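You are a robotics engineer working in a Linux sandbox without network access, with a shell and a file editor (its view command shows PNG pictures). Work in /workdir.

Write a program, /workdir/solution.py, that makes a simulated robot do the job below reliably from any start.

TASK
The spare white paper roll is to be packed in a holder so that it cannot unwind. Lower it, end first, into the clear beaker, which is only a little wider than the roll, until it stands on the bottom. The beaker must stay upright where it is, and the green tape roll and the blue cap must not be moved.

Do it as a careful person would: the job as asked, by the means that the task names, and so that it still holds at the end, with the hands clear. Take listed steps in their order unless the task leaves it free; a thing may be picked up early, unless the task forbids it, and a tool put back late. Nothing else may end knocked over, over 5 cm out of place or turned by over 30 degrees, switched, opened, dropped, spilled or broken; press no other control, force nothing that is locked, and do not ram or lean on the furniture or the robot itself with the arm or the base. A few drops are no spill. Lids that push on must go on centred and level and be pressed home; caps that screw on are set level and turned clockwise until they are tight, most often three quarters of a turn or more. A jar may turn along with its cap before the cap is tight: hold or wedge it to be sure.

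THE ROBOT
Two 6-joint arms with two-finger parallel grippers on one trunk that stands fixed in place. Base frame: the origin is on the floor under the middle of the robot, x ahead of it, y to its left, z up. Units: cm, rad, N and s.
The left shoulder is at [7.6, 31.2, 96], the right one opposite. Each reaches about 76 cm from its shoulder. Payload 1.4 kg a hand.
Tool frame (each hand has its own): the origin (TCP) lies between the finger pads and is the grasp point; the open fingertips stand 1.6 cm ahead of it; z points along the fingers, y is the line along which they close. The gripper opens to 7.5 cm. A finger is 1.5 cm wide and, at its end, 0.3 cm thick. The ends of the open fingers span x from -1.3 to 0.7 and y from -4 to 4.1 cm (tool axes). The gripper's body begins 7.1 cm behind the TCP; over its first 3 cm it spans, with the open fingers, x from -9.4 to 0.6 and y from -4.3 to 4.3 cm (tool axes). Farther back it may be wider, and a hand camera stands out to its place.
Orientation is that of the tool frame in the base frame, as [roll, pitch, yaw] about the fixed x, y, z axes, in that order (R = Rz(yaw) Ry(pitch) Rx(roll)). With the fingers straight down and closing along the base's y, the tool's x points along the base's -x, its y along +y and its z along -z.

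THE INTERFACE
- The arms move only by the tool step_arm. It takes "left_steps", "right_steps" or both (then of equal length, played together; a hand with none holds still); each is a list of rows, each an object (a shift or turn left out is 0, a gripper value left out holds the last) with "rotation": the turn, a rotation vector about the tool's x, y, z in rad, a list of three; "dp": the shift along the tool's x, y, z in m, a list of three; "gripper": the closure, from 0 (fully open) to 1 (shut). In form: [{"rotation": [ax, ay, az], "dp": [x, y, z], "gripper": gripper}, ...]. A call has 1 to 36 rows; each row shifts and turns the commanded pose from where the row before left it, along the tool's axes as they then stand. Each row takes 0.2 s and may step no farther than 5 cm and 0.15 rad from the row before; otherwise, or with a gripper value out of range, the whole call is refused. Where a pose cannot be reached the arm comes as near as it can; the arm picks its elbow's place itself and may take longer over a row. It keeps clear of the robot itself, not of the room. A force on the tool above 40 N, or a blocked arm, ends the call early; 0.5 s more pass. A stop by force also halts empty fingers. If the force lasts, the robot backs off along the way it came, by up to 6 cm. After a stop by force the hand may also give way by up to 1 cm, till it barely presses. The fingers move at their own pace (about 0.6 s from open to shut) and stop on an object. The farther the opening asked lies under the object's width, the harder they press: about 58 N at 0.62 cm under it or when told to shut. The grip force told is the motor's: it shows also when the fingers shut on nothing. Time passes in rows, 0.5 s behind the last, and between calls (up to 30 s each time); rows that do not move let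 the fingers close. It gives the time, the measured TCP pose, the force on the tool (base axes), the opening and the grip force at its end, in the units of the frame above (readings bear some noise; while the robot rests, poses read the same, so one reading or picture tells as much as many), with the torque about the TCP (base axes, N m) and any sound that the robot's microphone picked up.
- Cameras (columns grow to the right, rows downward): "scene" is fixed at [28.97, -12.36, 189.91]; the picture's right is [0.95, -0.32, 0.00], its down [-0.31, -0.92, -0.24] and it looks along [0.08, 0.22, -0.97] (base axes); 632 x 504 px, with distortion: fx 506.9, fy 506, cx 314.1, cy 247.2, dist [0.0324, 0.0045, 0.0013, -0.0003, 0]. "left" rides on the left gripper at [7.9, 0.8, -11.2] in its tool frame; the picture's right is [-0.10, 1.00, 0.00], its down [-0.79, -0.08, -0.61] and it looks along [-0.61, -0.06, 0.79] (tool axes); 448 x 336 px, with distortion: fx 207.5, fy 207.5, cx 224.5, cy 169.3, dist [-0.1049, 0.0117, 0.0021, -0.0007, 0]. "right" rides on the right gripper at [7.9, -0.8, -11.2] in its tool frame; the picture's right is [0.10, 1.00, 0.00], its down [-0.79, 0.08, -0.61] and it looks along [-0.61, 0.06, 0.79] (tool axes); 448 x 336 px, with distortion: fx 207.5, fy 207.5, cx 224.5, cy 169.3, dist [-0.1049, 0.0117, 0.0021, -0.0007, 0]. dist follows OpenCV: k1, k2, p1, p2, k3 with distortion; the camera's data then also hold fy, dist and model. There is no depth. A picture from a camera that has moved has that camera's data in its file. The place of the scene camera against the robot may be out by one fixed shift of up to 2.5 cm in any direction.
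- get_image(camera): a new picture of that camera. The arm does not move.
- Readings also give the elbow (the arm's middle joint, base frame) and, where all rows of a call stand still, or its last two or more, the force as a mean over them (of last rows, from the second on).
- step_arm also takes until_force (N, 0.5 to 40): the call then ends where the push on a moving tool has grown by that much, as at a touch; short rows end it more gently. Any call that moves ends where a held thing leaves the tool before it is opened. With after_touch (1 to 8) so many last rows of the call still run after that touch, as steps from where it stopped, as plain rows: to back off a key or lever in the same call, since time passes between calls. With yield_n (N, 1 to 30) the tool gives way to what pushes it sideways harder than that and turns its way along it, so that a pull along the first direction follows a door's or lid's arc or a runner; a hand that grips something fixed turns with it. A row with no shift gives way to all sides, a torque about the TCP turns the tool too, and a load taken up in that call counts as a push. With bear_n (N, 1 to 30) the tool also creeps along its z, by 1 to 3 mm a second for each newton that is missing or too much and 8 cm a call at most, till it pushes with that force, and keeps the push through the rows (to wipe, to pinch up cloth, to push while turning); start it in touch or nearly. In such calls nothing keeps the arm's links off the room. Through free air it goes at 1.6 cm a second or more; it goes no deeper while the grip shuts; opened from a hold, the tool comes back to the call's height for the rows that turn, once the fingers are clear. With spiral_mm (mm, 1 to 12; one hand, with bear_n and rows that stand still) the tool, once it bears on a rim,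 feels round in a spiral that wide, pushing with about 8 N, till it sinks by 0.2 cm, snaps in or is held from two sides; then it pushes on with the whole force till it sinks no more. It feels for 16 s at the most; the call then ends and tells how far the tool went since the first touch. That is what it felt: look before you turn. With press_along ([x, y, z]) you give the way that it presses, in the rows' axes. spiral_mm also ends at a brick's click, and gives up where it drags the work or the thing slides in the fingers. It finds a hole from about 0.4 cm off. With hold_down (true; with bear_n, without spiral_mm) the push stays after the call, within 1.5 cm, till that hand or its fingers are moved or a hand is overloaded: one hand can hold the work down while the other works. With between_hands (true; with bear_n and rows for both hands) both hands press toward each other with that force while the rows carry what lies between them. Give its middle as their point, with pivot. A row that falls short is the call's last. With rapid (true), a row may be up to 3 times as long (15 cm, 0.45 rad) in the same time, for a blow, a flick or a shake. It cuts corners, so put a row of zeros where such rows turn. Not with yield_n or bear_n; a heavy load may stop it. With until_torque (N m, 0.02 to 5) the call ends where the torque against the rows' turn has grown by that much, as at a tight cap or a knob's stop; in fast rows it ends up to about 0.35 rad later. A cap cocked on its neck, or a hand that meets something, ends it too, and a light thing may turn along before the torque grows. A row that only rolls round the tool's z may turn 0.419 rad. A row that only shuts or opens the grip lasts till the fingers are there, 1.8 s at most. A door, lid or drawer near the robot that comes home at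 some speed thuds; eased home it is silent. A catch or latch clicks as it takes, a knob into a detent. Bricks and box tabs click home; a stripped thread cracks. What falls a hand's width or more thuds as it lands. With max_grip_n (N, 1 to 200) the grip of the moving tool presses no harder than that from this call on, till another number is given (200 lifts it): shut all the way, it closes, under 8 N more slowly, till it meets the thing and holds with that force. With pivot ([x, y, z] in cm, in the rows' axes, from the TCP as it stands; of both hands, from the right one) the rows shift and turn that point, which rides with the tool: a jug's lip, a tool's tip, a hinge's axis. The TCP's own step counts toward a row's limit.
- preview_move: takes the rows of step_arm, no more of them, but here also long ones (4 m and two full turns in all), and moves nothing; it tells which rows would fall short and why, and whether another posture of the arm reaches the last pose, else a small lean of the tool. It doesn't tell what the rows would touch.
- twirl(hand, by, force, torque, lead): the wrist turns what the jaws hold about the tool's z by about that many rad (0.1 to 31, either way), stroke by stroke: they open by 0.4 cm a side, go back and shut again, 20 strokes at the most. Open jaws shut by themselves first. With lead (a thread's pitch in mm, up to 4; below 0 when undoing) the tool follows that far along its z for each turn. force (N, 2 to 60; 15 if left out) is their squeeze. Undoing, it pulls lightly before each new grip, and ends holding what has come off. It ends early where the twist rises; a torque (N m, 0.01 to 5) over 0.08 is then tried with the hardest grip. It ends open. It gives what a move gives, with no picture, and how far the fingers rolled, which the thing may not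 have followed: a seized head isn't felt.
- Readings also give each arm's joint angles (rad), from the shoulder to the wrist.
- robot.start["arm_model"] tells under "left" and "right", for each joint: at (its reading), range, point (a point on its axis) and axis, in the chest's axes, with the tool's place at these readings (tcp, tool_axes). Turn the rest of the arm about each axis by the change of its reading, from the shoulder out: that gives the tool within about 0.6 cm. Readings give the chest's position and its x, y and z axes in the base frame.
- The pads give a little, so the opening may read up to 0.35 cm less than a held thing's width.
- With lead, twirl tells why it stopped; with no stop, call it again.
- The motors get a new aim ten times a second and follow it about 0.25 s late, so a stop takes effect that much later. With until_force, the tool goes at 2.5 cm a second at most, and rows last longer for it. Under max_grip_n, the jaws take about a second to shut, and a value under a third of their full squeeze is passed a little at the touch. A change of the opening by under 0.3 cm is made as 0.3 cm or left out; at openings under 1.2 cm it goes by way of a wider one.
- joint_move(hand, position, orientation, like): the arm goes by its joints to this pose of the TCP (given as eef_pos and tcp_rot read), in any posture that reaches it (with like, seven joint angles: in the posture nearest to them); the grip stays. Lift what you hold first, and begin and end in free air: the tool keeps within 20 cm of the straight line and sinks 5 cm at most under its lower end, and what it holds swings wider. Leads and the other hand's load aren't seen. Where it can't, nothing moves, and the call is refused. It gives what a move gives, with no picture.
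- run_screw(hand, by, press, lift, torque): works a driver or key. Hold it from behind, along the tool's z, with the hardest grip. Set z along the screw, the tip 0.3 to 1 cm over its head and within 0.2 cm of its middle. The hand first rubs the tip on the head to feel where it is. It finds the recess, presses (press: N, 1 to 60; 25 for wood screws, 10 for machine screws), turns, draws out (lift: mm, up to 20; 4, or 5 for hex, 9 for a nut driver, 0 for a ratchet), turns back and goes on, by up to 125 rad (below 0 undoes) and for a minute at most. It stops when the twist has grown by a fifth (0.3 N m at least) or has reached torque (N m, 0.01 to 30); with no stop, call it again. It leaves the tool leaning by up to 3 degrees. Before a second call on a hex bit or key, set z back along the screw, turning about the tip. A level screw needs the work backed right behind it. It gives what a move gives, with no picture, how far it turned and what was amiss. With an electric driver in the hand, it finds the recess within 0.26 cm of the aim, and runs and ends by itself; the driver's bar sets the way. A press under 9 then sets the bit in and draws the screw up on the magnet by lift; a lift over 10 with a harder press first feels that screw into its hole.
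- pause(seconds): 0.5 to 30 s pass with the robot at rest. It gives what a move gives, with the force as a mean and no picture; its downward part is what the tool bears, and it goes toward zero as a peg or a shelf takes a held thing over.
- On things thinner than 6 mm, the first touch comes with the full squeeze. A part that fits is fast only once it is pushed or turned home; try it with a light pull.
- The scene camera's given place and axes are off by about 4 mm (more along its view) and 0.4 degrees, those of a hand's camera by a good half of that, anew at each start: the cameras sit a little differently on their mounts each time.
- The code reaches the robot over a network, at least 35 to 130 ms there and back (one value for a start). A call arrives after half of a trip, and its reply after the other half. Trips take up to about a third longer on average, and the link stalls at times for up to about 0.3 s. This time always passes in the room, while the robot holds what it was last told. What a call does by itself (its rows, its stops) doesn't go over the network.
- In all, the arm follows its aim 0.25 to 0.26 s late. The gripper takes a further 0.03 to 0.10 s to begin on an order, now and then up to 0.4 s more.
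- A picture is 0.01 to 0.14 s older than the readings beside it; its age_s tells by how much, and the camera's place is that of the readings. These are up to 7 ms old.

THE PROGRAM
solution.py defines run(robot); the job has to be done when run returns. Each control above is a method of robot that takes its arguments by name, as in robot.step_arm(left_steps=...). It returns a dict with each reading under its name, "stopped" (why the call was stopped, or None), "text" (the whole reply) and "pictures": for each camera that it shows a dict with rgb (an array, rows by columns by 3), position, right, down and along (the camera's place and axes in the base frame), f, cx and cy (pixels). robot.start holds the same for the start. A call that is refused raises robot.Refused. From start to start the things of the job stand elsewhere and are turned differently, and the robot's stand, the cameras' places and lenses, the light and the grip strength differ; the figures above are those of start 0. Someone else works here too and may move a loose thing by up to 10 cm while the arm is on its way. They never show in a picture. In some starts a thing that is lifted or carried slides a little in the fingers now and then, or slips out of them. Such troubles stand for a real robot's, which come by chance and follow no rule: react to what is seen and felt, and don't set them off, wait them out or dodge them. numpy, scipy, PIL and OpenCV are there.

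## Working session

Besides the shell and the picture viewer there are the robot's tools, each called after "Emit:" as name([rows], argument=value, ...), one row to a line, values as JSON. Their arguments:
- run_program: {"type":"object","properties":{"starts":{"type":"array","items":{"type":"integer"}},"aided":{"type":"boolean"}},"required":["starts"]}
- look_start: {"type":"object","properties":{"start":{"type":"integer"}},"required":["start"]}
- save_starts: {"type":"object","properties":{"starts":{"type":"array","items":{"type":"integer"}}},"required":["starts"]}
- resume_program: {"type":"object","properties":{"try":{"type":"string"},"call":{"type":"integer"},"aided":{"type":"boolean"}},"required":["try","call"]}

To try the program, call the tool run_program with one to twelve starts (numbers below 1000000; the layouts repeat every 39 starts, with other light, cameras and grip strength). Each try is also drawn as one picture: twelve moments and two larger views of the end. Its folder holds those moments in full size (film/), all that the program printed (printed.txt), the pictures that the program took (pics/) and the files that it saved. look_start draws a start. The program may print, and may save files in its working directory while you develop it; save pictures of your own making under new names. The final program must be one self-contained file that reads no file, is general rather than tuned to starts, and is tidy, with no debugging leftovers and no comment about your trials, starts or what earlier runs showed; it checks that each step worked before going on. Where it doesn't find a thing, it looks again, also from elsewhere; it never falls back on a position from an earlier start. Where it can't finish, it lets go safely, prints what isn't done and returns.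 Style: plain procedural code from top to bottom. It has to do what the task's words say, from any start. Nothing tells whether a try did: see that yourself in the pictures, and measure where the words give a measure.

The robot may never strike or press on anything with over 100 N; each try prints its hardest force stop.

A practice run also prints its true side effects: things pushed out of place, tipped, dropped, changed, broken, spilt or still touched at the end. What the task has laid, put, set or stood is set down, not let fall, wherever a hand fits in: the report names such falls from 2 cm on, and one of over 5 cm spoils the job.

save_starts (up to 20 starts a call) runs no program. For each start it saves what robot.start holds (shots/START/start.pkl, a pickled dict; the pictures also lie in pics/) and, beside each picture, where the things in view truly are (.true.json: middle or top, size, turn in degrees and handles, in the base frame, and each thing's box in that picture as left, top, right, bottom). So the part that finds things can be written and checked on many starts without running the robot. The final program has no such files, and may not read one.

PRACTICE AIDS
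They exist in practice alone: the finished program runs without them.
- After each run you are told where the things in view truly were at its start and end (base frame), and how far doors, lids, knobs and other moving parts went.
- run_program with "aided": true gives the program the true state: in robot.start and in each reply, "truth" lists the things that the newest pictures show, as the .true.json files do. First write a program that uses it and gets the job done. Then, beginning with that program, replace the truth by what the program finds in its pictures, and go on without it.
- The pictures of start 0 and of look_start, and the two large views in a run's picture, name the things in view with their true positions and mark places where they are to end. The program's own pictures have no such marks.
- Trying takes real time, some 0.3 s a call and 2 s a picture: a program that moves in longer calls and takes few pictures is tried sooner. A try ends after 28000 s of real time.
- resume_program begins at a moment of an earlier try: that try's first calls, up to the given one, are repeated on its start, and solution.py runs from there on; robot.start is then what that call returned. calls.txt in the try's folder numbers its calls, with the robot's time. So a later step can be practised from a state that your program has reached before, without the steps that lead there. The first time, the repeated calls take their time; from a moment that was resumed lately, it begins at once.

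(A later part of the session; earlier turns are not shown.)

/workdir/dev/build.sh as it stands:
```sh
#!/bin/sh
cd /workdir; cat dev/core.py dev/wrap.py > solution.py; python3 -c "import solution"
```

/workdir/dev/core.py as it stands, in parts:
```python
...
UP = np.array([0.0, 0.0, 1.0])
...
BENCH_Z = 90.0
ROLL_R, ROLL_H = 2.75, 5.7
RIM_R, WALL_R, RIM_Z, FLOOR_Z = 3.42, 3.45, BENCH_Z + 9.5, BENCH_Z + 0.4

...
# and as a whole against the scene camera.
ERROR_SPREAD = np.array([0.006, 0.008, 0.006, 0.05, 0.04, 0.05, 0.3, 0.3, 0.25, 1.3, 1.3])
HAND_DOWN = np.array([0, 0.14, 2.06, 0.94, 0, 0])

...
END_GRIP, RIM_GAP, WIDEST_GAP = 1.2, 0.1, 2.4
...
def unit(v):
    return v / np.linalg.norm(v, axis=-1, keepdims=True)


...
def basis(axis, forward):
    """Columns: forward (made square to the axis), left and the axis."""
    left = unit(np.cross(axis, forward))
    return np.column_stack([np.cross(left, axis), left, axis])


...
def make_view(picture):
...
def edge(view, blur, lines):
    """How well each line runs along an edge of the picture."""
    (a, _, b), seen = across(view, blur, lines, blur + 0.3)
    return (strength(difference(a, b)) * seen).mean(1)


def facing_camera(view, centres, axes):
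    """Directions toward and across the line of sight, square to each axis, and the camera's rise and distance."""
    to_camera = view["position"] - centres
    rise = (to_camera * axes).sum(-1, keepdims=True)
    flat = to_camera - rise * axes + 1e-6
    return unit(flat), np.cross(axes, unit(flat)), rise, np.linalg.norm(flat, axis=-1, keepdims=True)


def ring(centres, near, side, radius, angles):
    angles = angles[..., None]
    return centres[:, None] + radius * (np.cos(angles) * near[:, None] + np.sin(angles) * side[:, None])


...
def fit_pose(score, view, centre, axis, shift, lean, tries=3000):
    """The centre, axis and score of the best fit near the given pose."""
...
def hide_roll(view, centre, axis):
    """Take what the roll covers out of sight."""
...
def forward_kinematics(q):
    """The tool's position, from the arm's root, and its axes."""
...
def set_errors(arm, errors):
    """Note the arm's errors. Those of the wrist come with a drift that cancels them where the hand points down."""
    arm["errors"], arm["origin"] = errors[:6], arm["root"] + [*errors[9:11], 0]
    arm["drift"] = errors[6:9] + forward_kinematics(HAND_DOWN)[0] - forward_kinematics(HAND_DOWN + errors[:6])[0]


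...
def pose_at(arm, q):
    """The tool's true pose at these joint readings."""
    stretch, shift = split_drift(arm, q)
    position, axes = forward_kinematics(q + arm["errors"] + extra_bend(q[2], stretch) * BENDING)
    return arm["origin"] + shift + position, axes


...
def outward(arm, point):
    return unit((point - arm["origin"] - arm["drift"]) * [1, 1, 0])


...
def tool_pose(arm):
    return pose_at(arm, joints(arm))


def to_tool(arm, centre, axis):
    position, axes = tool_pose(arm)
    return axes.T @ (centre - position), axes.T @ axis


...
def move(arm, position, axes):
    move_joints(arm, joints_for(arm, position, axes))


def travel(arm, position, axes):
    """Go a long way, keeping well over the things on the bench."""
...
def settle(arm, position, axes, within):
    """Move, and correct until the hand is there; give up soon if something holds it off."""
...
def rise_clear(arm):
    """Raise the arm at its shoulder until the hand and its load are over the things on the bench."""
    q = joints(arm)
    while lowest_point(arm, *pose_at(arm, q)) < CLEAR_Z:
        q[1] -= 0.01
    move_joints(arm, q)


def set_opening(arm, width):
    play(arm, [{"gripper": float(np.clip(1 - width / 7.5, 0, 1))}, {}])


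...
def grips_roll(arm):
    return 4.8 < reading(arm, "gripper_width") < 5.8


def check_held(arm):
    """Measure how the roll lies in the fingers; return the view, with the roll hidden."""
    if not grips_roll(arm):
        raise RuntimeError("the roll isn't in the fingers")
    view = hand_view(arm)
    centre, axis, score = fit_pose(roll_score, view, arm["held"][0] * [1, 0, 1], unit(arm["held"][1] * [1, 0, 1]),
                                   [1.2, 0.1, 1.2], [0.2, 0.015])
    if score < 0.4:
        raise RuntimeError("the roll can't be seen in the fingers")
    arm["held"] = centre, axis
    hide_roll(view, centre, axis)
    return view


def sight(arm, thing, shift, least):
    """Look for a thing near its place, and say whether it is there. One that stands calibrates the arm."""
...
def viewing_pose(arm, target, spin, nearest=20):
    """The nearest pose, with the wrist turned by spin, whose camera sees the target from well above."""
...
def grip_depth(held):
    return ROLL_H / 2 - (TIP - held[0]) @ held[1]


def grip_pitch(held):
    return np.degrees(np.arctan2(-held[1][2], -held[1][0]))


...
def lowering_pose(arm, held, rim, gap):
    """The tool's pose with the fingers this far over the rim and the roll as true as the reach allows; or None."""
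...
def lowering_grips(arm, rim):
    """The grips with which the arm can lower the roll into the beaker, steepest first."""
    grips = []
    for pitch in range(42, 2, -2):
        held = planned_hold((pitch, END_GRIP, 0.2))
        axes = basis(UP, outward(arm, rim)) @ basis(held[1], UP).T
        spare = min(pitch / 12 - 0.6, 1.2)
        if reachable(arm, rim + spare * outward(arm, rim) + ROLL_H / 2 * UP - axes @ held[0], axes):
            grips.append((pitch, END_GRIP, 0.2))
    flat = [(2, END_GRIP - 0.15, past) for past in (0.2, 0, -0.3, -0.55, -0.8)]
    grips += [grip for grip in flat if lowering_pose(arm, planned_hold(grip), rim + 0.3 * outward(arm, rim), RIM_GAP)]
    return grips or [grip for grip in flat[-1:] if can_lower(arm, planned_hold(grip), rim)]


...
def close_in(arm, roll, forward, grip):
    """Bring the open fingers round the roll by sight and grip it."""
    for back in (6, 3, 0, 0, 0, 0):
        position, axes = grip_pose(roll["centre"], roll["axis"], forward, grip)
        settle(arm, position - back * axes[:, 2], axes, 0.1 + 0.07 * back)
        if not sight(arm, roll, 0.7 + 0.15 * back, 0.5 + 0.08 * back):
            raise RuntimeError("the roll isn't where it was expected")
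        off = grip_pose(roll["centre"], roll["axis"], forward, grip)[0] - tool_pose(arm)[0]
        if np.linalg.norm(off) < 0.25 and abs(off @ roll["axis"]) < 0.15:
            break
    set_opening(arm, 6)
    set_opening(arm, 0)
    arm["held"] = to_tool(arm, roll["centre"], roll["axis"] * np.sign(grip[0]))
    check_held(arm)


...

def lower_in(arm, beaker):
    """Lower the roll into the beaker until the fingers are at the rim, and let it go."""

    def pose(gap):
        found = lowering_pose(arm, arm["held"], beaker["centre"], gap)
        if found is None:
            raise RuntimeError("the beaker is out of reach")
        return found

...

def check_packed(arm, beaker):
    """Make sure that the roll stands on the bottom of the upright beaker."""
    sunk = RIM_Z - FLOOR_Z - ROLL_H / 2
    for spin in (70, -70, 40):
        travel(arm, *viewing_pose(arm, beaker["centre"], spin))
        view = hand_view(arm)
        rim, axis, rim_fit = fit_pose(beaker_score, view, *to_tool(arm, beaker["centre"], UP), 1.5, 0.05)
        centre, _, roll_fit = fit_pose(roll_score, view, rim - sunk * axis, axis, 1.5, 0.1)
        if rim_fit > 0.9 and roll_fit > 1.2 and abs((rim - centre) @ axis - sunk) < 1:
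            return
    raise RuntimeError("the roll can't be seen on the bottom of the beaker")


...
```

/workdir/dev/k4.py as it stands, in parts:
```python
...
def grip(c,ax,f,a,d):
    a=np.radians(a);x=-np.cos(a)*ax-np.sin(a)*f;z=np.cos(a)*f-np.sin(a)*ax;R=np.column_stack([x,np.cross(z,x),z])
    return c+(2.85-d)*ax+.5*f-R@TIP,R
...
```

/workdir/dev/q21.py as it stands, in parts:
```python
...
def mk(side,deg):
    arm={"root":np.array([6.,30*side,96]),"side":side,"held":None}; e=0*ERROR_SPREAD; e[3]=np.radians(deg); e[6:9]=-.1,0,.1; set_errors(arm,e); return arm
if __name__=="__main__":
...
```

View /workdir/dev/m.png

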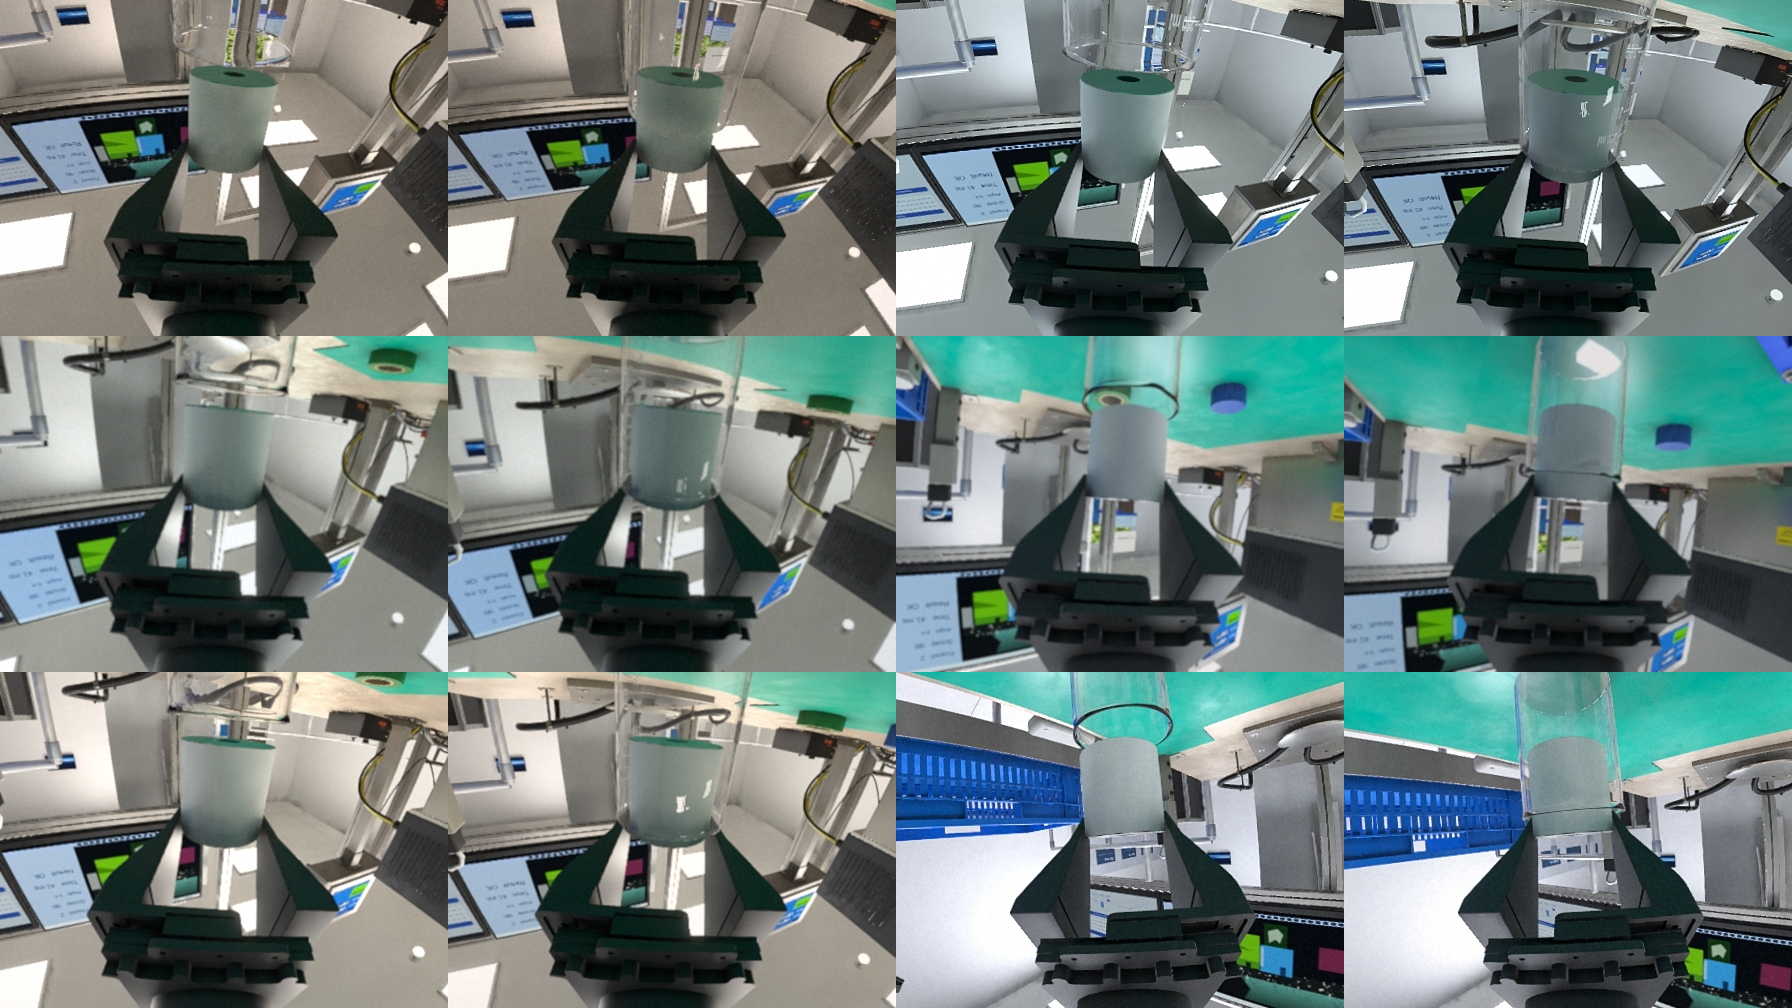

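```bash
cd /workdir/dev; cat > q23.py <<'EOF'
import sys,pickle,glob; sys.path.insert(0,'.')
from core import *
np.set_printoptions(precision=2, suppress=True, linewidth=220)
for r in sorted(glob.glob('../runs/01[4568]_*')):
    L=pickle.load(open(r+'/log.pkl','rb'))
    for i,e in enumerate(L):
        if e['kind']=='beaker_score' and e.get('held') is not None and e['prior'][2]==0.9:
            v=make_view(e['pic']); v['position'],v['axes']=e['pos'],e['axes']; hide_roll(v,*e['held'])
            c,a=e['prior'][:2]; t=fit_pose(beaker_score,v,c,a,.9,.027,3800)
            f=[fit_pose(beaker_score,v,c+[0,dy,0],a,.9,.027,1500)[2] for dy in (-8,-4,4,8)]
            print(r[8:],'pitch %.0f'%grip_pitch(e['held']),'true %.2f'%t[2],t[0]-c,'false',np.array(f))
EOF
python3 q23.py; cat > moved.py <<'EOF'
import sys,pickle,glob,numpy as np
for r in sorted(glob.glob('../runs/%s*_*'%sys.argv[1])):
    try: L=pickle.load(open(r+'/log.pkl','rb'))
    except Exception: continue
    last={}; held=False
    for i,e in enumerate(L):
        if not isinstance(e,dict): continue
        held|=e.get('held') is not None
        for n,t in e.get('truth',{}).items():
            c=np.array(t['centre'])
            if n in last and np.linalg.norm(c-last[n])>1 and not (n=='paper roll' and held): print(r,i,n,last[n],c)
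            last[n]=c
EOF
python3 moved.py 01
```

```text
015_start1 pitch 26 true 1.60 [-0.05  0.01 -0.02] false [0.46 0.5  0.61 0.72]
015_start10 pitch 43 true 1.93 [ 0.12 -0.03 -0.21] false [0.61 0.46 0.33 0.38]
015_start25 pitch 36 true 2.21 [ 0.11  0.3  -0.23] false [0.86 0.78 0.54 0.64]
015_start3 pitch 14 true 1.03 [-0.41  0.04  0.55] false [0.59 0.66 0.63 0.57]
015_start35 pitch 42 true 2.02 [ 0.29  0.11 -0.12] false [0.6  0.42 0.35 0.54]
016_start12 pitch 1 true 1.11 [-0.2   0.26  0.11] false [0.49 0.66 0.69 0.69]
016_start14 pitch -0 true 1.16 [-0.25 -0.    0.22] false [0.54 0.61 0.63 0.49]
016_start20 pitch 0 true 0.54 [ 0.27 -0.18  0.3 ] false [0.3  0.56 0.57 0.38]
016_start20 pitch 0 true 0.74 [-0.17 -0.14  0.68] false [0.35 0.48 0.56 0.31]
016_start22 pitch 6 true 1.85 [-0.06  0.16  0.81] false [0.38 1.31 1.18 1.  ]
016_start28 pitch -2 true 0.95 [-0.17 -0.08  0.16] false [0.41 0.37 0.48 0.52]
016_start7 pitch 37 true 1.63 [-0.2   0.11 -0.03] false [0.51 0.5  0.49 0.51]
018_start14 pitch -1 true 1.02 [-0.13  0.09 -0.07] false [0.55 0.53 0.6  0.54]
018_start20 pitch 1 true 0.82 [-0.02 -0.15  0.28] false [0.36 0.56 0.61 0.59]
018_start3 pitch 13 true 1.24 [0.14 0.15 1.02] false [0.47 0.66 0.9  0.83]
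018_start30 pitch 11 true 1.13 [-0.04 -0.06  0.15] false [0.45 0.88 0.77 0.78]
../runs/010_start0 14 paper roll [60.2 26.2 92.9] [ 60.2  26.1 107.8]
../runs/010_start0 15 paper roll [ 60.2  26.1 107.8] [ 46.6  24.7 106.3]
../runs/010_start0 17 paper roll [ 46.6  24.7 106.3] [ 51.5  13.2 104.8]
../runs/010_start0 19 paper roll [ 51.5  13.2 104.8] [51.3 14.2 97.8]
../runs/010_start27 21 paper roll [55.5 11.7 92.9] [ 55.5  11.7 106.2]
../runs/010_start27 22 paper roll [ 55.5  11.7 106.2] [ 58.8  12.8 105.5]
../runs/011_start1 8 paper roll [68.6 13.3 92.8] [ 59.9  15.6 108.2]
../runs/011_start1 9 paper roll [ 59.9  15.6 108.2] [ 52.8  -9.3 116.2]
../runs/011_start1 15 paper roll [ 52.8  -9.4 116.4] [ 51.1 -25.8 107.3]
../runs/011_start1 16 paper roll [ 51.1 -25.8 107.3] [ 63.4 -19.8 104.7]
../runs/011_start1 18 paper roll [ 63.4 -19.8 104.7] [ 61.1 -10.8 110.8]
../runs/011_start12 7 paper roll [61.  14.5 92.9] [ 52.2  16.9 108.5]
../runs/011_start12 8 paper roll [ 52.2  16.9 108.5] [ 52.9  -9.4 116.2]
../runs/011_start12 15 paper roll [ 52.9  -9.6 116.3] [ 50.6 -25.7 107.9]
../runs/011_start12 16 paper roll [ 50.6 -25.7 107.9] [ 69.3 -17.5 105.8]
../runs/011_start12 18 paper roll [ 69.3 -17.5 105.8] [ 62.4 -10.1 110.6]
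../runs/011_start2 7 paper roll [55.2 20.1 92.9] [ 55.   20.2 106.3]
../runs/011_start2 8 paper roll [ 55.   20.2 106.3] [ 60.6  12.5 105.8]
../runs/011_start2 10 paper roll [ 60.6  12.5 105.8] [ 62.7   1.8 104.7]
../runs/011_start2 12 paper roll [ 62.7   1.8 104.7] [64.4  1.4 98. ]
../runs/011_start4 7 paper roll [57.1 33.9 92.9] [ 57.1  33.9 107.2]
../runs/011_start4 8 paper roll [ 57.1  33.9 107.2] [ 49.5  26.5 105.9]
../runs/011_start4 10 paper roll [ 49.5  26.5 105.9] [ 53.8  16.2 104. ]
../runs/011_start4 12 paper roll [ 53.8  16.2 104. ] [54.5 16.2 98. ]
../runs/011_start5 7 paper roll [56.8 10.  92.9] [ 56.6   9.9 110.4]
../runs/011_start5 8 paper roll [ 56.6   9.9 110.4] [ 59.    9.7 104. ]
../runs/011_start5 10 paper roll [ 59.    9.7 104. ] [ 47.9   4.1 115.6]
../runs/012_start2 13 paper roll [55.2 20.1 92.9] [ 55.   20.  108.1]
../runs/012_start2 14 paper roll [ 55.   20.  108.1] [ 72.1   4.8 112. ]
../runs/012_start2 15 paper roll [ 72.1   4.8 112. ] [ 52.6   7.4 116.2]
../runs/012_start2 16 paper roll [ 52.6   7.4 116.2] [ 74.5  34.9 114.3]
../runs/012_start2 17 paper roll [ 74.5  34.9 114.3] [ 51.4  19.2 116.1]
../runs/012_start2 18 paper roll [ 51.4  19.2 116.1] [ 56.9  20.6 117.3]
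../runs/012_start2 19 paper roll [ 56.9  20.6 117.3] [ 45.1  13.3 115.6]
../runs/012_start2 20 paper roll [ 45.1  13.3 115.6] [ 65.2   2.1 117.2]
../runs/012_start2 21 paper roll [ 65.2   2.1 117.2] [ 51.4  29.  117.6]
../runs/012_start2 22 paper roll [ 51.4  29.  117.6] [ 55.5  24.4 113.1]
../runs/012_start2 23 paper roll [ 55.5  24.4 113.1] [ 57.7  34.7 111.6]
../runs/012_start2 24 paper roll [ 57.7  34.7 111.6] [ 52.7  25.  113.6]
../runs/012_start2 25 paper roll [ 52.7  25.  113.6] [ 49.6   5.3 112.3]
../runs/012_start2 26 paper roll [ 49.6   5.3 112.3] [ 66.5  23.1 110.2]
../runs/012_start2 27 paper roll [ 66.5  23.1 110.2] [ 63.7  34.4 112.5]
../runs/012_start2 28 paper roll [ 63.7  34.4 112.5] [ 57.    5.1 111.9]
../runs/012_start2 29 paper roll [ 57.    5.1 111.9] [ 65.3  25.8 111.9]
../runs/012_start2 30 paper roll [ 65.3  25.8 111.9] [ 48.4   3.1 116.2]
../runs/012_start2 31 paper roll [ 48.4   3.1 116.2] [ 59.8   1.7 110.8]
../runs/012_start2 32 paper roll [ 59.8   1.7 110.8] [ 47.6   4.2 111.7]
../runs/012_start2 33 paper roll [ 47.6   4.2 111.7] [ 54.4   2.3 110.4]
../runs/012_start2 34 paper roll [ 54.4   2.3 110.4] [ 48.5  11.3 117.2]
../runs/012_start2 35 paper roll [ 48.5  11.3 117.2] [ 70.4   9.2 111.7]
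../runs/012_start2 36 paper roll [ 70.4   9.2 111.7] [ 58.4   4.3 114. ]
../runs/012_start2 37 paper roll [ 58.4   4.3 114. ] [ 50.7  28.6 111.2]
../runs/012_start2 38 paper roll [ 50.7  28.6 111.2] [ 55.3   2.1 112.6]
../runs/012_start2 39 paper roll [ 55.3   2.1 112.6] [ 70.   31.9 111.4]
../runs/012_start27 13 paper roll [55.1 11.8 92.8] [ 55.3  11.8 108.1]
../runs/012_start27 14 paper roll [ 55.3  11.8 108.1] [ 71.9   4.5 111.4]
../runs/012_start27 15 paper roll [ 71.9   4.5 111.4] [ 52.2   7.4 115.4]
../runs/012_start27 16 paper roll [ 52.2   7.4 115.4] [ 74.4  34.2 113.6]
../runs/012_start27 17 paper roll [ 74.4  34.2 113.6] [ 50.3  19.5 114. ]
../runs/012_start27 18 paper roll [ 50.3  19.5 114. ] [ 56.1  20.5 115.4]
../runs/012_start27 19 paper roll [ 56.1  20.5 115.4] [ 44.   14.1 114.5]
../runs/012_start27 20 paper roll [ 44.   14.1 114.5] [ 64.9   1.5 114.9]
../runs/012_start27 21 paper roll [ 64.9   1.5 114.9] [ 50.9  28.7 115.7]
../runs/012_start27 22 paper roll [ 50.9  28.7 115.7] [ 55.   24.1 111. ]
../runs/012_start27 23 paper roll [ 55.   24.1 111. ] [ 57.3  34.5 109.6]
../runs/012_start27 24 paper roll [ 57.3  34.5 109.6] [ 51.8  24.7 111.9]
../runs/012_start27 25 paper roll [ 51.8  24.7 111.9] [ 49.2   5.3 110.5]
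../runs/012_start27 26 paper roll [ 49.2   5.3 110.5] [ 66.1  22.4 108.1]
../runs/012_start27 27 paper roll [ 66.1  22.4 108.1] [ 63.7  34.2 110.7]
../runs/012_start27 28 paper roll [ 63.7  34.2 110.7] [ 56.1   4.9 110.1]
../runs/012_start27 29 paper roll [ 56.1   4.9 110.1] [ 65.4  25.6 110.1]
../runs/012_start27 30 paper roll [ 65.4  25.6 110.1] [ 48.3   2.9 113.8]
../runs/012_start27 31 paper roll [ 48.3   2.9 113.8] [ 59.3   1.5 108.9]
../runs/012_start27 32 paper roll [ 59.3   1.5 108.9] [ 46.9   4.4 109.9]
../runs/012_start27 33 paper roll [ 46.9   4.4 109.9] [ 53.9   1.  109.1]
../runs/012_start27 34 paper roll [ 53.9   1.  109.1] [ 48.6   9.5 116.8]
../runs/012_start27 35 paper roll [ 48.6   9.5 116.8] [ 70.2   6.9 111.3]
../runs/012_start27 36 paper roll [ 70.2   6.9 111.3] [ 58.4   2.4 114.4]
../runs/012_start27 37 paper roll [ 58.4   2.4 114.4] [ 50.3  27.4 110.2]
../runs/012_start27 38 paper roll [ 50.3  27.4 110.2] [ 55.    0.4 112.2]
../runs/012_start27 39 paper roll [ 55.    0.4 112.2] [ 70.2  29.6 110.6]
../runs/012_start5 11 paper roll [56.8 10.  92.9] [ 50.8  12.5 111.1]
../runs/012_start5 12 paper roll [ 50.8  12.5 111.1] [ 49.3  18.8 119.6]
../runs/012_start5 13 paper roll [ 49.3  18.8 119.6] [ 49.5  29.3 121.1]
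../runs/012_start5 14 paper roll [ 49.5  29.3 121.1] [ 52.8  24.3 118.2]
../runs/012_start5 15 paper roll [ 52.8  24.3 118.2] [ 55.3  35.  116.7]
../runs/012_start5 16 paper roll [ 55.3  35.  116.7] [ 51.9  24.5 116. ]
../runs/012_start5 17 paper roll [ 51.9  24.5 116. ] [ 46.8   4.5 118. ]
../runs/012_start5 18 paper roll [ 46.8   4.5 118. ] [ 63.4  22.8 115.8]
../runs/012_start5 19 paper roll [ 63.4  22.8 115.8] [ 60.5  34.3 118.1]
../runs/012_start5 20 paper roll [ 60.5  34.3 118.1] [ 54.4   3.8 116.8]
../runs/012_start5 21 paper roll [ 54.4   3.8 116.8] [ 61.4  25.5 117.6]
../runs/012_start5 22 paper roll [ 61.4  25.5 117.6] [ 44.9   2.5 121.5]
../runs/012_start5 23 paper roll [ 44.9   2.5 121.5] [ 56.9   1.  116.1]
../runs/012_start5 24 paper roll [ 56.9   1.  116.1] [ 45.3   2.6 116.5]
../runs/012_start5 25 paper roll [ 45.3   2.6 116.5] [ 51.5   1.8 115.5]
../runs/012_start5 26 paper roll [ 51.5   1.8 115.5] [ 66.5  10.2 117. ]
../runs/012_start5 27 paper roll [ 66.5  10.2 117. ] [ 55.7   4.5 118.9]
../runs/012_start5 28 paper roll [ 55.7   4.5 118.9] [ 49.9  28.6 114.6]
../runs/012_start5 29 paper roll [ 49.9  28.6 114.6] [ 53.    2.2 116.3]
../runs/012_start5 30 paper roll [ 53.    2.2 116.3] [ 69.   20.7 116.3]
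../runs/012_start5 31 paper roll [ 69.   20.7 116.3] [ 44.1  13.9 121.5]
../runs/012_start5 32 paper roll [ 44.1  13.9 121.5] [ 61.3   5.6 122. ]
../runs/012_start5 33 paper roll [ 61.3   5.6 122. ] [ 50.9  26.7 122.4]
../runs/012_start5 34 paper roll [ 50.9  26.7 122.4] [ 50.2   6.3 118.6]
../runs/012_start5 35 paper roll [ 50.2   6.3 118.6] [ 56.2   1.5 118.6]
../runs/012_start5 36 paper roll [ 56.2   1.5 118.6] [ 55.4   2.6 117.9]
../runs/012_start5 37 paper roll [ 55.4   2.6 117.9] [ 52.4   7.  120.6]
```

```bash
cd /workdir; sed -n '/== lower_in/,$p' runs/018_start3/out.txt | cut -c1-200; python3 - <<'EOF'
import pickle
L=pickle.load(open('runs/018_start3/log.pkl','rb'))
for i,e in enumerate(L):
    T=e['truth']
    if i>18: print(i,e['kind'],{n:(t['centre'],t['tilt']) for n,t in T.items() if n in('paper roll','lab beaker')})
EOF
grep -E "errors|beak" runs/018_start3/out.txt | cut -c1-200; grep -E "fit#.*beak" runs/018_start3/out.txt | tail -2
```

```text
== lower_in 249.7 
  fit#23 right roll s=1.01 at [ 62.45  -0.16 104.03] moved [ 0.05  0.03 -0.01] daxis [-0.  0.  0.] err [-0.45 -0.26 -0.1 ]
  held right [2.51 0.   1.56] pitch 12.1 depth 0.94 w 5.36 t 264.0
  settle [ 67.84   2.62 106.5 ] [0.13] first [-0.1   0.03 -0.06] last [-0.1   0.03 -0.06] F [ 0.  -0.6  0.2] q3 0.52 pitch 11.1
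  fit#24 right roll s=1.03 at [ 68.69   3.14 103.69] moved [0.04 0.03 0.02] daxis [-0.01 -0.   -0.  ] err [-0.31 -0.16  0.16]
  held right [2.48 0.01 1.6 ] pitch 12.8 depth 0.97 w 5.36 t 270.9
  fit#25 right beak s=1.24 at [69.62  3.7  99.16] moved [ 0.8   0.57 -0.34] daxis [ 0.03 -0.01 -0.  ] err [ 0.12  0.22 -0.34]
     errors [ 0.02 -0.14 -0.04 -2.74  0.03 -2.22] drift [-1.24  0.13  0.18] origin [-1.05 -0.4   0.  ] thing [68.8   3.14 99.5 ]
  settle [ 67.82   2.62 105.8 ] [0.17] first [0.06 0.14 0.06] last [0.06 0.14 0.06] F [7.5 3.8 1.4] q3 0.47 pitch 11.8
  settle [ 67.82   2.62 105.2 ] [0.31] first [ 0.04 -0.01 -0.3 ] last [ 0.04 -0.01 -0.3 ] F [-3.2 -2.4  0.4] q3 0.59 pitch 11.8
  settle [ 67.91   2.66 104.52] [0.76, 0.75, 0.63, 0.23] first [-0.03  0.05  0.75] last [-0.04  0.12  0.2 ] F [7.6 4.3 1.1] q3 0.52 pitch 12.8
  settle [ 67.91   2.66 103.64] [0.26] first [-0.05  0.11  0.23] last [-0.05  0.11  0.23] F [-10.2  -5.1  -0.7] q3 0.58 pitch 12.8
  settle [ 67.91   2.66 102.76] [0.29] first [-0.07  0.08 -0.27] last [-0.07  0.08 -0.27] F [-7.4 -2.4  0.5] q3 0.67 pitch 12.8
  settle [ 67.91   2.66 101.87] [0.13] first [-0.06  0.09  0.07] last [-0.06  0.09  0.07] F [5.9 4.  1.1] q3 0.72 pitch 12.8
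  settle [ 67.91   2.66 100.99] [0.3] first [-0.07  0.08  0.28] last [-0.07  0.08  0.28] F [4.1 3.4 0.2] q3 0.76 pitch 12.8
  settle [ 67.91   2.66 100.49] [0.16] first [ 0.04  0.14 -0.06] last [ 0.04  0.14 -0.06] F [-4.9 -2.3  0.9] q3 0.78 pitch 12.8
  RELEASE roll-rim [-0.19 -0.08 -1.97] tilts 179 0 fall 4.3 meant [ 0.05  0.16 -1.84] depth 0.97
  opening 6.2 6.16
  opening 4.2 4.14
  opening 7.5 7.45
== check_packed 292.5 
  fit#27 right beak s=2.34 at [68.56  3.7  99.75] moved [-0.24  0.55  0.25] daxis [-0.   -0.01 -0.  ] err [-0.84 -0.28  0.25]
  fit#28 right roll s=2.09 at [68.57  3.58 93.61] moved [-0.02 -0.17  0.11] daxis [ 0.    0.03 -0.  ] err [-0.83 -0.22  0.38]
Done: the roll stands on the bottom of the beaker.
19 roll_score {'paper roll': ([53.8, -9.7, 116.4], 57), 'lab beaker': ([69.4, 3.3, 94.7], 0)}
20 roll_score {'paper roll': ([53.8, -9.7, 116.4], 57), 'lab beaker': ([69.4, 3.3, 94.7], 0)}
21 roll_score {'paper roll': ([53.8, -9.7, 116.4], 56), 'lab beaker': ([69.4, 3.3, 94.7], 0)}
22 roll_score {'paper roll': ([53.9, -9.6, 116.1], 57), 'lab beaker': ([69.4, 3.3, 94.7], 0)}
23 roll_score {'paper roll': ([62.9, 0.1, 104.1], 179), 'lab beaker': ([69.4, 3.3, 94.7], 0)}
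24 roll_score {'paper roll': ([69.0, 3.3, 103.5], 179), 'lab beaker': ([69.4, 3.3, 94.7], 0)}
25 beaker_score {'paper roll': ([69.0, 3.3, 103.5], 179), 'lab beaker': ([69.4, 3.3, 94.7], 0)}
26 none {'paper roll': ([69.3, 3.5, 97.5], 179), 'lab beaker': ([69.4, 3.4, 94.7], 0)}
27 beaker_score {'paper roll': ([69.4, 3.8, 93.2], 180), 'lab beaker': ([69.3, 3.8, 94.7], 0)}
28 roll_score {'paper roll': ([69.4, 3.8, 93.2], 180), 'lab beaker': ([69.3, 3.8, 94.7], 0)}
  scan#1 beaker_score [68.65  3.08 99.5 ] [0. 0. 1.] s=1.65 err [-0.85 -0.39 -0.  ]
  fit#5 left beak s=2.94 at [ 69.5    3.05 100.6 ] moved [ 0.86 -0.03  1.1 ] daxis [-0.05  0.06 -0.  ] err [ 0.01 -0.42  1.1 ]
     errors [-0.05  0.03  0.02  2.47  0.11  1.75] drift [ 0.99 -0.17 -0.15] origin [-1.04 -0.41  0.  ] thing [68.8   3.14 99.5 ]
  fit#6 left beak s=2.89 at [68.69  3.06 99.48] moved [-0.11 -0.08 -0.02] daxis [-0.01 -0.01 -0.  ] err [-0.8  -0.41 -0.02]
     errors [-0.05  0.05  0.02  2.39  0.09  1.36] drift [ 0.96 -0.13 -0.12] origin [-0.99 -0.33  0.  ] thing [68.79  3.13 99.5 ]
     errors [-0.05  0.16  0.02  2.18  0.36  1.39] drift [ 0.89 -0.21 -0.06] origin [-1.03 -0.33  0.  ] thing [49.99 15.61 92.85]
     errors [-0.04  0.37  0.01  1.89  0.37  1.32] drift [ 0.8  -0.21  0.09] origin [-1.06 -0.27  0.  ] thing [50.05 15.37 92.85]
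  fit#9 right beak s=2.40 at [69.92  3.37 98.01] moved [ 1.12  0.25 -1.49] daxis [ 0.07 -0.01 -0.  ] err [ 0.43 -0.11 -1.49]
     errors [ 0.02 -0.1  -0.06 -2.77  0.18 -2.12] drift [-1.27  0.08  0.13] origin [-0.84 -0.38  0.  ] thing [68.77  3.14 99.5 ]
  fit#10 right beak s=2.24 at [68.87  2.98 99.72] moved [ 0.1  -0.16  0.22] daxis [-0.02 -0.02 -0.  ] err [-0.62 -0.5   0.22]
     errors [ 0.03 -0.07 -0.04 -2.58 -0.43 -1.79] drift [-1.17  0.24  0.18] origin [-1.04 -0.31  0.  ] thing [68.8   3.13 99.5 ]
     errors [-0.05  0.37 -0.01  1.97  0.54  1.19] drift [ 0.82 -0.25  0.14] origin [-1.08 -0.28  0.  ] thing [50.01 15.36 92.85]
     errors [-0.05  0.35 -0.02  2.07  0.57  1.16] drift [ 0.86 -0.26  0.17] origin [-1.09 -0.29  0.  ] thing [49.99 15.37 92.85]
     errors [-0.04  0.33 -0.02  2.14  0.57  1.16] drift [ 0.89 -0.26  0.2 ] origin [-1.11 -0.29  0.  ] thing [49.98 15.36 92.85]
  fit#25 right beak s=1.24 at [69.62  3.7  99.16] moved [ 0.8   0.57 -0.34] daxis [ 0.03 -0.01 -0.  ] err [ 0.12  0.22 -0.34]
     errors [ 0.02 -0.14 -0.04 -2.74  0.03 -2.22] drift [-1.24  0.13  0.18] origin [-1.05 -0.4   0.  ] thing [68.8   3.14 99.5 ]
  fit#27 right beak s=2.34 at [68.56  3.7  99.75] moved [-0.24  0.55  0.25] daxis [-0.   -0.01 -0.  ] err [-0.84 -0.28  0.25]
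Done: the roll stands on the bottom of the beaker.
  fit#25 right beak s=1.24 at [69.62  3.7  99.16] moved [ 0.8   0.57 -0.34] daxis [ 0.03 -0.01 -0.  ] err [ 0.12  0.22 -0.34]
  fit#27 right beak s=2.34 at [68.56  3.7  99.75] moved [-0.24  0.55  0.25] daxis [-0.   -0.01 -0.  ] err [-0.84 -0.28  0.25]
```

```bash
cd /workdir/dev; cat > q24.py <<'EOF'
import sys,pickle,glob; sys.path.insert(0,'.')
from core import *
np.set_printoptions(precision=2, suppress=True, linewidth=220)
for r in sorted(sum([glob.glob('../runs/%s_*'%p) for p in sys.argv[1].split(',')],[])):
    L=pickle.load(open(r+'/log.pkl','rb'))
    for i,e in enumerate(L):
        if e['kind']=='beaker_score' and e.get('held') is not None and e['prior'][2]==0.9 and e['true'] is not None and L[i-1]['true'] is not None:
            q=e['q']; err=e['errors'][0] if isinstance(e['errors'],tuple) else e['errors'][:6]
            A=forward_kinematics(q+err)[1]; B=basis(UP,A[:,2]+1e-9)
            true=B.T@(e['true']-L[i-1]['true']); 
            fit=B.T@A@(e['fit'][0]-e['held'][0]); pri=B.T@A@(e['prior'][0]-e['held'][0])
            print(r[8:],'pitch %3.0f'%grip_pitch(e['held']),'s %.2f %.2f'%(e['fit'][2],L[i-1]['fit'][2]),'true',true,'prior err',pri-true,'fit err',fit-true)
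EOF
python3 q24.py 015,016,018
```

```text
015_start1 pitch  26 s 1.60 1.05 true [ 0.21  0.05 -4.13] prior err [-0.19 -0.06 -0.02] fit err [-0.19 -0.05  0.03]
015_start10 pitch  43 s 1.94 1.85 true [-0.24  0.17 -4.13] prior err [ 0.19 -0.06 -0.11] fit err [-0.07 -0.08 -0.03]
015_start25 pitch  36 s 2.22 1.78 true [ 0.03  0.47 -4.33] prior err [ 0.1  -0.3   0.04] fit err [-0.18  0.    0.1 ]
015_start3 pitch  14 s 0.97 0.93 true [ 0.7  -0.16 -4.53] prior err [-0.67  0.08 -0.22] fit err [-0.08  0.1  -0.02]
015_start35 pitch  42 s 2.03 1.18 true [ 0.03  0.35 -4.33] prior err [ 0.08 -0.22  0.11] fit err [-0.22 -0.12 -0.02]
016_start12 pitch   1 s 1.11 1.95 true [ 0.3   0.01 -4.23] prior err [-0.25 -0.15 -0.14] fit err [-0.13  0.11  0.06]
016_start14 pitch  -0 s 1.16 2.01 true [ 0.21 -0.04 -4.03] prior err [-0.19 -0.09 -0.23] fit err [ 0.02 -0.09  0.03]
016_start20 pitch   0 s 0.54 1.88 true [ 1.61  0.24 -5.13] prior err [-1.42 -0.01  0.77] fit err [-1.1  -0.19  0.54]
016_start20 pitch   0 s 0.74 1.92 true [ 2.15  0.28 -3.93] prior err [-1.88 -0.23 -0.62] fit err [-1.22 -0.37 -0.37]
016_start22 pitch   6 s 1.85 1.47 true [ 0.45  0.   -4.13] prior err [-0.45 -0.14 -0.08] fit err [ 0.36  0.02 -0.11]
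016_start28 pitch  -2 s 0.95 1.96 true [ 0.2  -0.06 -4.23] prior err [-0.06  0.04 -0.07] fit err [ 0.1  -0.03  0.11]
016_start7 pitch  37 s 1.63 1.17 true [ 0.46  0.03 -3.83] prior err [-0.37 -0.16 -0.26] fit err [-0.28 -0.05 -0.08]
018_start14 pitch  -1 s 1.02 2.05 true [ 0.12 -0.01 -4.23] prior err [-0.05 -0.12 -0.16] fit err [-0.13 -0.03 -0.03]
018_start20 pitch   1 s 0.82 1.86 true [ 0.97 -0.19 -4.53] prior err [-0.45  0.01 -0.26] fit err [-0.18 -0.15 -0.19]
018_start3 pitch  13 s 1.24 1.03 true [ 0.52 -0.07 -4.03] prior err [-0.41 -0.   -0.16] fit err [ 0.56  0.14 -0.5 ]
018_start30 pitch  11 s 1.13 1.35 true [ 0.08 -0.31 -3.93] prior err [-0.08  0.13 -0.1 ] fit err [ 0.07  0.07 -0.09]
```

```bash
cd /workdir/dev; cat > q25.py <<'EOF'
import sys,pickle,glob,re; sys.path.insert(0,'.')
from core import *
np.set_printoptions(precision=3, suppress=True, linewidth=220)
D={}
for r in sorted(sum([glob.glob('../runs/%s_*'%p) for p in sys.argv[1].split(',')],[])):
    L=pickle.load(open(r+'/log.pkl','rb'))
    for i,e in enumerate(L[:42]):
        if e.get('q') is None or e.get('true') is None: continue
        key=(r[8:],e['cam'])
        if e['held'] is not None and e['kind'] in('roll_score','none'):
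            c=e['held'][0] if e['kind']=='none' else e['fit'][0]
            if np.linalg.norm(c)<5 and (e['kind']=='none' or e['fit'][2]>1) and L[min(i+1,len(L)-1)].get('cam')!='x': D.setdefault(key,[]).append((e['q'],c,None,e['true'],e['pos'],'h'))
            continue
        if e['kind']=='roll_score':
            if abs(e['true'][2]-92.85)>.1 or e['fit'][2]<1.5: continue
        elif e['kind']!='beaker_score' or e['fit'][2]<1.3 or (r[8:],i) in (('015_start25',5),('015_start35',5),('014_start20',5),('014_start7',16),('015_start10',5)): continue
        D.setdefault(key,[]).append((e['q'],e['fit'][0],e['fit'][1],e['true'],e['pos'],e['kind'][0]))
def resid(k,S,x,scale):
    arm={'root':np.array([6.,30*(1 if k[1]=='left' else -1),96])}; set_errors(arm,np.r_[x*ERROR_SPREAD[:9],0,0]); R=[]; parts=[x]
    for q,c,a,t,cam,kind in S:
        c=cam+(c-cam)*scale[kind]; p,A=pose_at(arm,q); off,ray=A.T@(t-p)-c,c-cam; d,al=np.linalg.norm(ray),off@unit(ray)
        if a is None: parts.append(np.arcsinh(off/.15)); R.append((kind,d,al,A@off,q,off)); continue
        parts+=[np.arcsinh(z) for z in((off-al*unit(ray))/(0.06+0.003*d),[al/(0.0006*d*d)],(A@a)[:2]/.02)]; R.append((kind,d,al,A@off,q,off))
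    return np.concatenate(parts),R
def total(scale,show=False):
    T=0;R=[];X=[]
    for k,S in D.items():
        if len(S)<5: continue
        r=least_squares(lambda x:resid(k,S,x,scale)[0],np.zeros(9)); T+=r.cost; R+=resid(k,S,r.x,scale)[1]; X.append(r.x*ERROR_SPREAD[:9])
    print(scale,'cost %.1f'%T,'mean x',np.mean(X,0))
    for kind in 'brh':
      for lo,hi in ((0,18),(18,26),(26,50)):
        Z=[z for z in R if z[0]==kind and lo<z[1]<=hi]
        if Z and show: print('  ',kind,lo,hi,len(Z),'al %.2f +- %.2f'%(np.median([z[2] for z in Z]),np.std([z[2] for z in Z])),'off',np.median([z[3] for z in Z],0),np.std([z[3] for z in Z],0),'tool',np.median([z[5] for z in Z],0))
if __name__=="__main__":
    total(dict(b=1,r=1,h=1),True); total(dict(b=1.01,r=1,h=1),True); total(dict(b=1.005,r=1,h=1)); total(dict(b=1.01,r=1.005,h=1.005));total(dict(b=1.0,r=.995,h=.995))
EOF
python3 q25.py 014,015,016,018
```

```text
{'b': 1, 'r': 1, 'h': 1} cost 419.7 mean x [-0.     0.002 -0.001  0.011  0.    -0.002 -0.255 -0.008  0.093]
   b 0 18 12 al 0.10 +- 0.19 off [ 0.088 -0.014 -0.004] [0.178 0.097 0.052] tool [-0.03  -0.003  0.089]
   b 18 26 85 al 0.13 +- 0.10 off [ 0.077 -0.024 -0.048] [0.105 0.114 0.115] tool [-0.098  0.01   0.097]
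   b 26 50 23 al 0.37 +- 0.24 off [ 0.178 -0.069 -0.219] [0.187 0.177 0.181] tool [-0.139  0.065  0.262]
   r 0 18 48 al -0.02 +- 0.04 off [0.005 0.003 0.031] [0.038 0.048 0.068] tool [-0.027  0.004 -0.025]
   r 18 26 60 al -0.01 +- 0.06 off [0.011 0.017 0.053] [0.054 0.098 0.063] tool [-0.072  0.016 -0.033]
   r 26 50 37 al -0.06 +- 0.07 off [-0.027 -0.051  0.1  ] [0.056 0.113 0.065] tool [-0.111  0.019 -0.078]
   h 0 18 190 al -0.07 +- 0.14 off [-0.041 -0.011 -0.042] [0.107 0.119 0.229] tool [ 0.032 -0.006 -0.043]
{'b': 1.01, 'r': 1, 'h': 1} cost 405.2 mean x [-0.     0.001 -0.001  0.012 -0.    -0.002 -0.267 -0.007  0.109]
   b 0 18 12 al 0.01 +- 0.19 off [-0.    -0.024  0.009] [0.18  0.107 0.045] tool [-0.005 -0.016 -0.003]
   b 18 26 84 al -0.04 +- 0.10 off [-0.019 -0.008  0.043] [0.082 0.067 0.109] tool [-0.051  0.027 -0.042]
   b 26 50 24 al 0.02 +- 0.20 off [-0.026 -0.028 -0.058] [0.144 0.114 0.163] tool [-0.067  0.068 -0.038]
   r 0 18 48 al -0.01 +- 0.04 off [0.007 0.001 0.029] [0.038 0.048 0.068] tool [-0.028  0.003 -0.017]
   r 18 26 60 al -0.00 +- 0.06 off [0.013 0.014 0.044] [0.054 0.098 0.064] tool [-0.073  0.017 -0.022]
   r 26 50 37 al -0.04 +- 0.07 off [-0.018 -0.056  0.096] [0.056 0.114 0.067] tool [-0.114  0.022 -0.068]
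   h 0 18 190 al -0.06 +- 0.14 off [-0.027 -0.011 -0.072] [0.105 0.119 0.23 ] tool [ 0.044 -0.008 -0.029]
{'b': 1.005, 'r': 1, 'h': 1} cost 407.3 mean x [-0.     0.002 -0.001  0.011  0.    -0.002 -0.262 -0.008  0.101]
{'b': 1.01, 'r': 1.005, 'h': 1.005} cost 431.3 mean x [ 0.     0.002 -0.001  0.011 -0.    -0.001 -0.301 -0.008  0.12 ]
{'b': 1.0, 'r': 0.995, 'h': 0.995} cost 402.0 mean x [-0.     0.002 -0.001  0.012  0.    -0.003 -0.221 -0.008  0.082]
```

```bash
cd /workdir/dev; cat > q26.py <<'EOF'
import sys,pickle,glob; sys.path.insert(0,'.')
import core
from core import *
np.set_printoptions(precision=2, suppress=True, linewidth=220)
print(forward_kinematics(HAND_DOWN)[0])
R=np.arange(3.1,3.7,.04); S={}
for r in sorted(glob.glob('../runs/01[68]_*')):
    L=pickle.load(open(r+'/log.pkl','rb'))
    for e in L:
        if e['kind']=='beaker_score' and e['cam']!='scene' and e['fit'][2]>1.5:
            v=make_view(e['pic']); v['position'],v['axes']=e['pos'],e['axes']; c,a=e['fit'][:2]; c=e['pos']+(c-e['pos'])*1.009
            near,side,rise,away=facing_camera(v,c[None],a[None])
            for lo,hi in ((.6,2.5),(2.5,5),(5,8.5)):
                out=[]
                for w in R:
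                    ends=ring(c[None],near,side,w,np.arccos(w/away)*[-1,1]); down=np.linspace(lo,hi,9)[:,None]*a[None,None]
                    out.append(sum(edge(v,.6,ends[:,k,None]-down)[0] for k in (0,1)))
                S.setdefault(lo,[]).append(out)
print(R)
for k,s in S.items(): print(k,len(s),np.mean(s,0))
print(L[3]['truth']['lab beaker'])
EOF
python3 q26.py
```

```text
[24.66  0.   -7.46]
[3.1  3.14 3.18 3.22 3.26 3.3  3.34 3.38 3.42 3.46 3.5  3.54 3.58 3.62 3.66 3.7 ]
0.6 63 [2.35 2.3  2.26 2.16 2.17 2.36 2.66 2.85 2.95 2.92 2.75 2.45 2.04 1.62 1.31 1.08]
2.5 63 [1.8  1.77 1.69 1.59 1.5  1.6  1.99 2.3  2.49 2.54 2.47 2.26 1.96 1.6  1.26 1.01]
5 63 [1.47 1.43 1.43 1.47 1.51 1.59 1.79 2.04 2.3  2.48 2.51 2.4  2.19 1.9  1.6  1.3 ]
{'name': 'lab beaker', 'centre': [73.3, -3.1, 94.7], 'size': [7.5, 7.1, 9.5], 'yaw': -15.0, 'tilt': 0, 'foot_top_z': [90.0, 99.5]}
```

```bash
cd /workdir/dev; python3 - <<'EOF'
s=open('core.py').read()
def rep(a,b,n=1):
    global s
    assert s.count(a)==n,(a,s.count(a)); s=s.replace(a,b)
rep('''RIM_R, WALL_R, RIM_Z, FLOOR_Z = 3.42, 3.45, BENCH_Z + 9.5, BENCH_Z + 0.4''','''BEAKER_R, RIM_Z, FLOOR_Z = 3.45, BENCH_Z + 9.5, BENCH_Z + 0.4''')
s=s.replace('RIM_R','BEAKER_R').replace('WALL_R','BEAKER_R')
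rep('''HAND_DOWN = np.array([0, 0.14, 2.06, 0.94, 0, 0])''','''HAND_DOWN, HAND_DOWN_TCP = np.array([0, 0.14, 2.06, 0.94, 0, 0]), np.array([24.4, 0.0, -7.35])''')
rep('''errors[6:9] + forward_kinematics(HAND_DOWN)[0] - forward''','''errors[6:9] + HAND_DOWN_TCP - forward''')
rep('''0.05, 0.04, 0.05, 0.3, 0.3, 0.25, 1.3, 1.3])''','''0.05, 0.04, 0.05, 0.2, 0.25, 0.2, 1.3, 1.3])''')
rep('''(0.2, 0, -0.3, -0.55, -0.8)''','''(0.2, 0, -0.25, -0.5)''')
rep('''    arm["held"] = to_tool(arm, roll["centre"], roll["axis"] * np.sign(grip[0]))
    check_held(arm)
''','''    if not grips_roll(arm):
        raise RuntimeError("the fingers missed the roll")
    arm["held"] = to_tool(arm, roll["centre"], roll["axis"] * np.sign(grip[0]))
''')
i=s.index('def lower_in(arm, beaker):'); j=s.index('def check_packed')
s=s[:i]+'''def lower_to(arm, rim, gap, within):
    pose = lowering_pose(arm, arm["held"], rim, gap)
    if pose is None:
        raise RuntimeError("the beaker is out of reach")
    settle(arm, *pose, within)


def enter(arm, beaker):
    """Get the roll's foot into the beaker's mouth, feeling along the arm if it catches; return the mouth's place."""
    entry = ROLL_H - grip_depth(arm["held"])
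    for shift in (0, 0.35, -0.35):
        rim = beaker["centre"] + shift * outward(arm, beaker["centre"])
        try:
            for gap in (entry + 0.7, entry + 0.1, entry - 0.6, entry - 1.3):
                lower_to(arm, rim, gap, [0.15, 0.15, 0.45])
            return rim
        except RuntimeError as trouble:
            print(f"Trouble at the beaker's mouth: {trouble}.")
            move(arm, tool_pose(arm)[0] + UP, tool_pose(arm)[1])
    raise RuntimeError("the roll doesn't go into the beaker")


def lower_in(arm, beaker):
    """Lower the roll into the beaker until the fingers are at the rim, and let it go."""
    travel(arm, *viewing_pose(arm, beaker["centre"], 20 * arm["side"]))
    hover = sight(arm, beaker, 1.5, beaker["plain_to_hand"]) and lowering_pose(arm, arm["held"], beaker["centre"], 6)
    if not hover:
        raise RuntimeError("the roll can't be brought over the beaker")
    travel(arm, hover[0] + 1.5 * UP - 7 * outward(arm, hover[0]), hover[1])
    lower_to(arm, beaker["centre"], ROLL_H - grip_depth(arm["held"]) + 1.4, 0.5)
    if not sight(arm, beaker, 0.9, 0.5 + grip_pitch(arm["held"]) / 70):
        raise RuntimeError("the beaker isn't where it was expected")
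    rim = enter(arm, beaker)
    gaps = np.arange(RIM_GAP, WIDEST_GAP, 0.2)
    last = next((gap for gap in gaps if lowering_pose(arm, arm["held"], rim, gap)), WIDEST_GAP)
    for gap in np.arange(last + 0.5, 2.7, 0.9)[::-1]:
        lower_to(arm, rim, gap, [0.15, 0.15, 0.45])
    lower_to(arm, rim, last, 0.15)
    set_opening(arm, 6.2)
    set_opening(arm, 4.2)
    if grips_roll(arm):
        raise RuntimeError("the roll doesn't slide down")
    arm["held"] = None
    rise_clear(arm)
    set_opening(arm, 7.5)


'''+s[j:]
open('core.py','w').write(s)
EOF
sed -i 's/e\[6:9\]=-.1,0,.1; //' q21.py; python3 q21.py | head -6; cd ..; sh dev/build.sh
```

```text
20 77.3 82.9 -1 [79.98 -7.51 99.5 ] 2:2/0.2 0:2/0.2 -1:2/-0.2 -2:2/-0.5 -3:2/-0.5p -4:2/-0.5p -5:- -6:-
14 77.2 83.7 -1 [80.22 -8.78 99.5 ] 2:2/0.2 0:2/0.2 -1:2/0.0 -2:2/-0.5 -3:2/-0.5p -4:2/-0.5p -5:- -6:-
28 77.1 77.4 -1 [77.21 -0.38 99.5 ] 2:2/0.2 0:2/0.2 -1:2/0.2 -2:2/-0.5 -3:2/-0.5p -4:2/-0.5p -5:- -6:-
12 76.7 79.9 -1 [78.18 -4.19 99.5 ] 2:4/0.2 0:2/0.2 -1:2/0.2 -2:2/0.0 -3:2/-0.5 -4:2/-0.5p -5:2/-0.5p -6:-
22 75.3 77.7 -1 [76.31 -3.04 99.5 ] 2:6/0.2 0:6/0.2 -1:4/0.2 -2:2/0.2 -3:2/0.2 -4:2/-0.2 -5:2/-0.5p -6:2/-0.5p
30 72.6 75.2 -1 [73.49 -3.15 99.5 ] 2:14/0.2 0:12/0.2 -1:12/0.2 -2:10/0.2 -3:8/0.2 -4:6/0.2 -5:4/0.2 -6:2/0.2
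```

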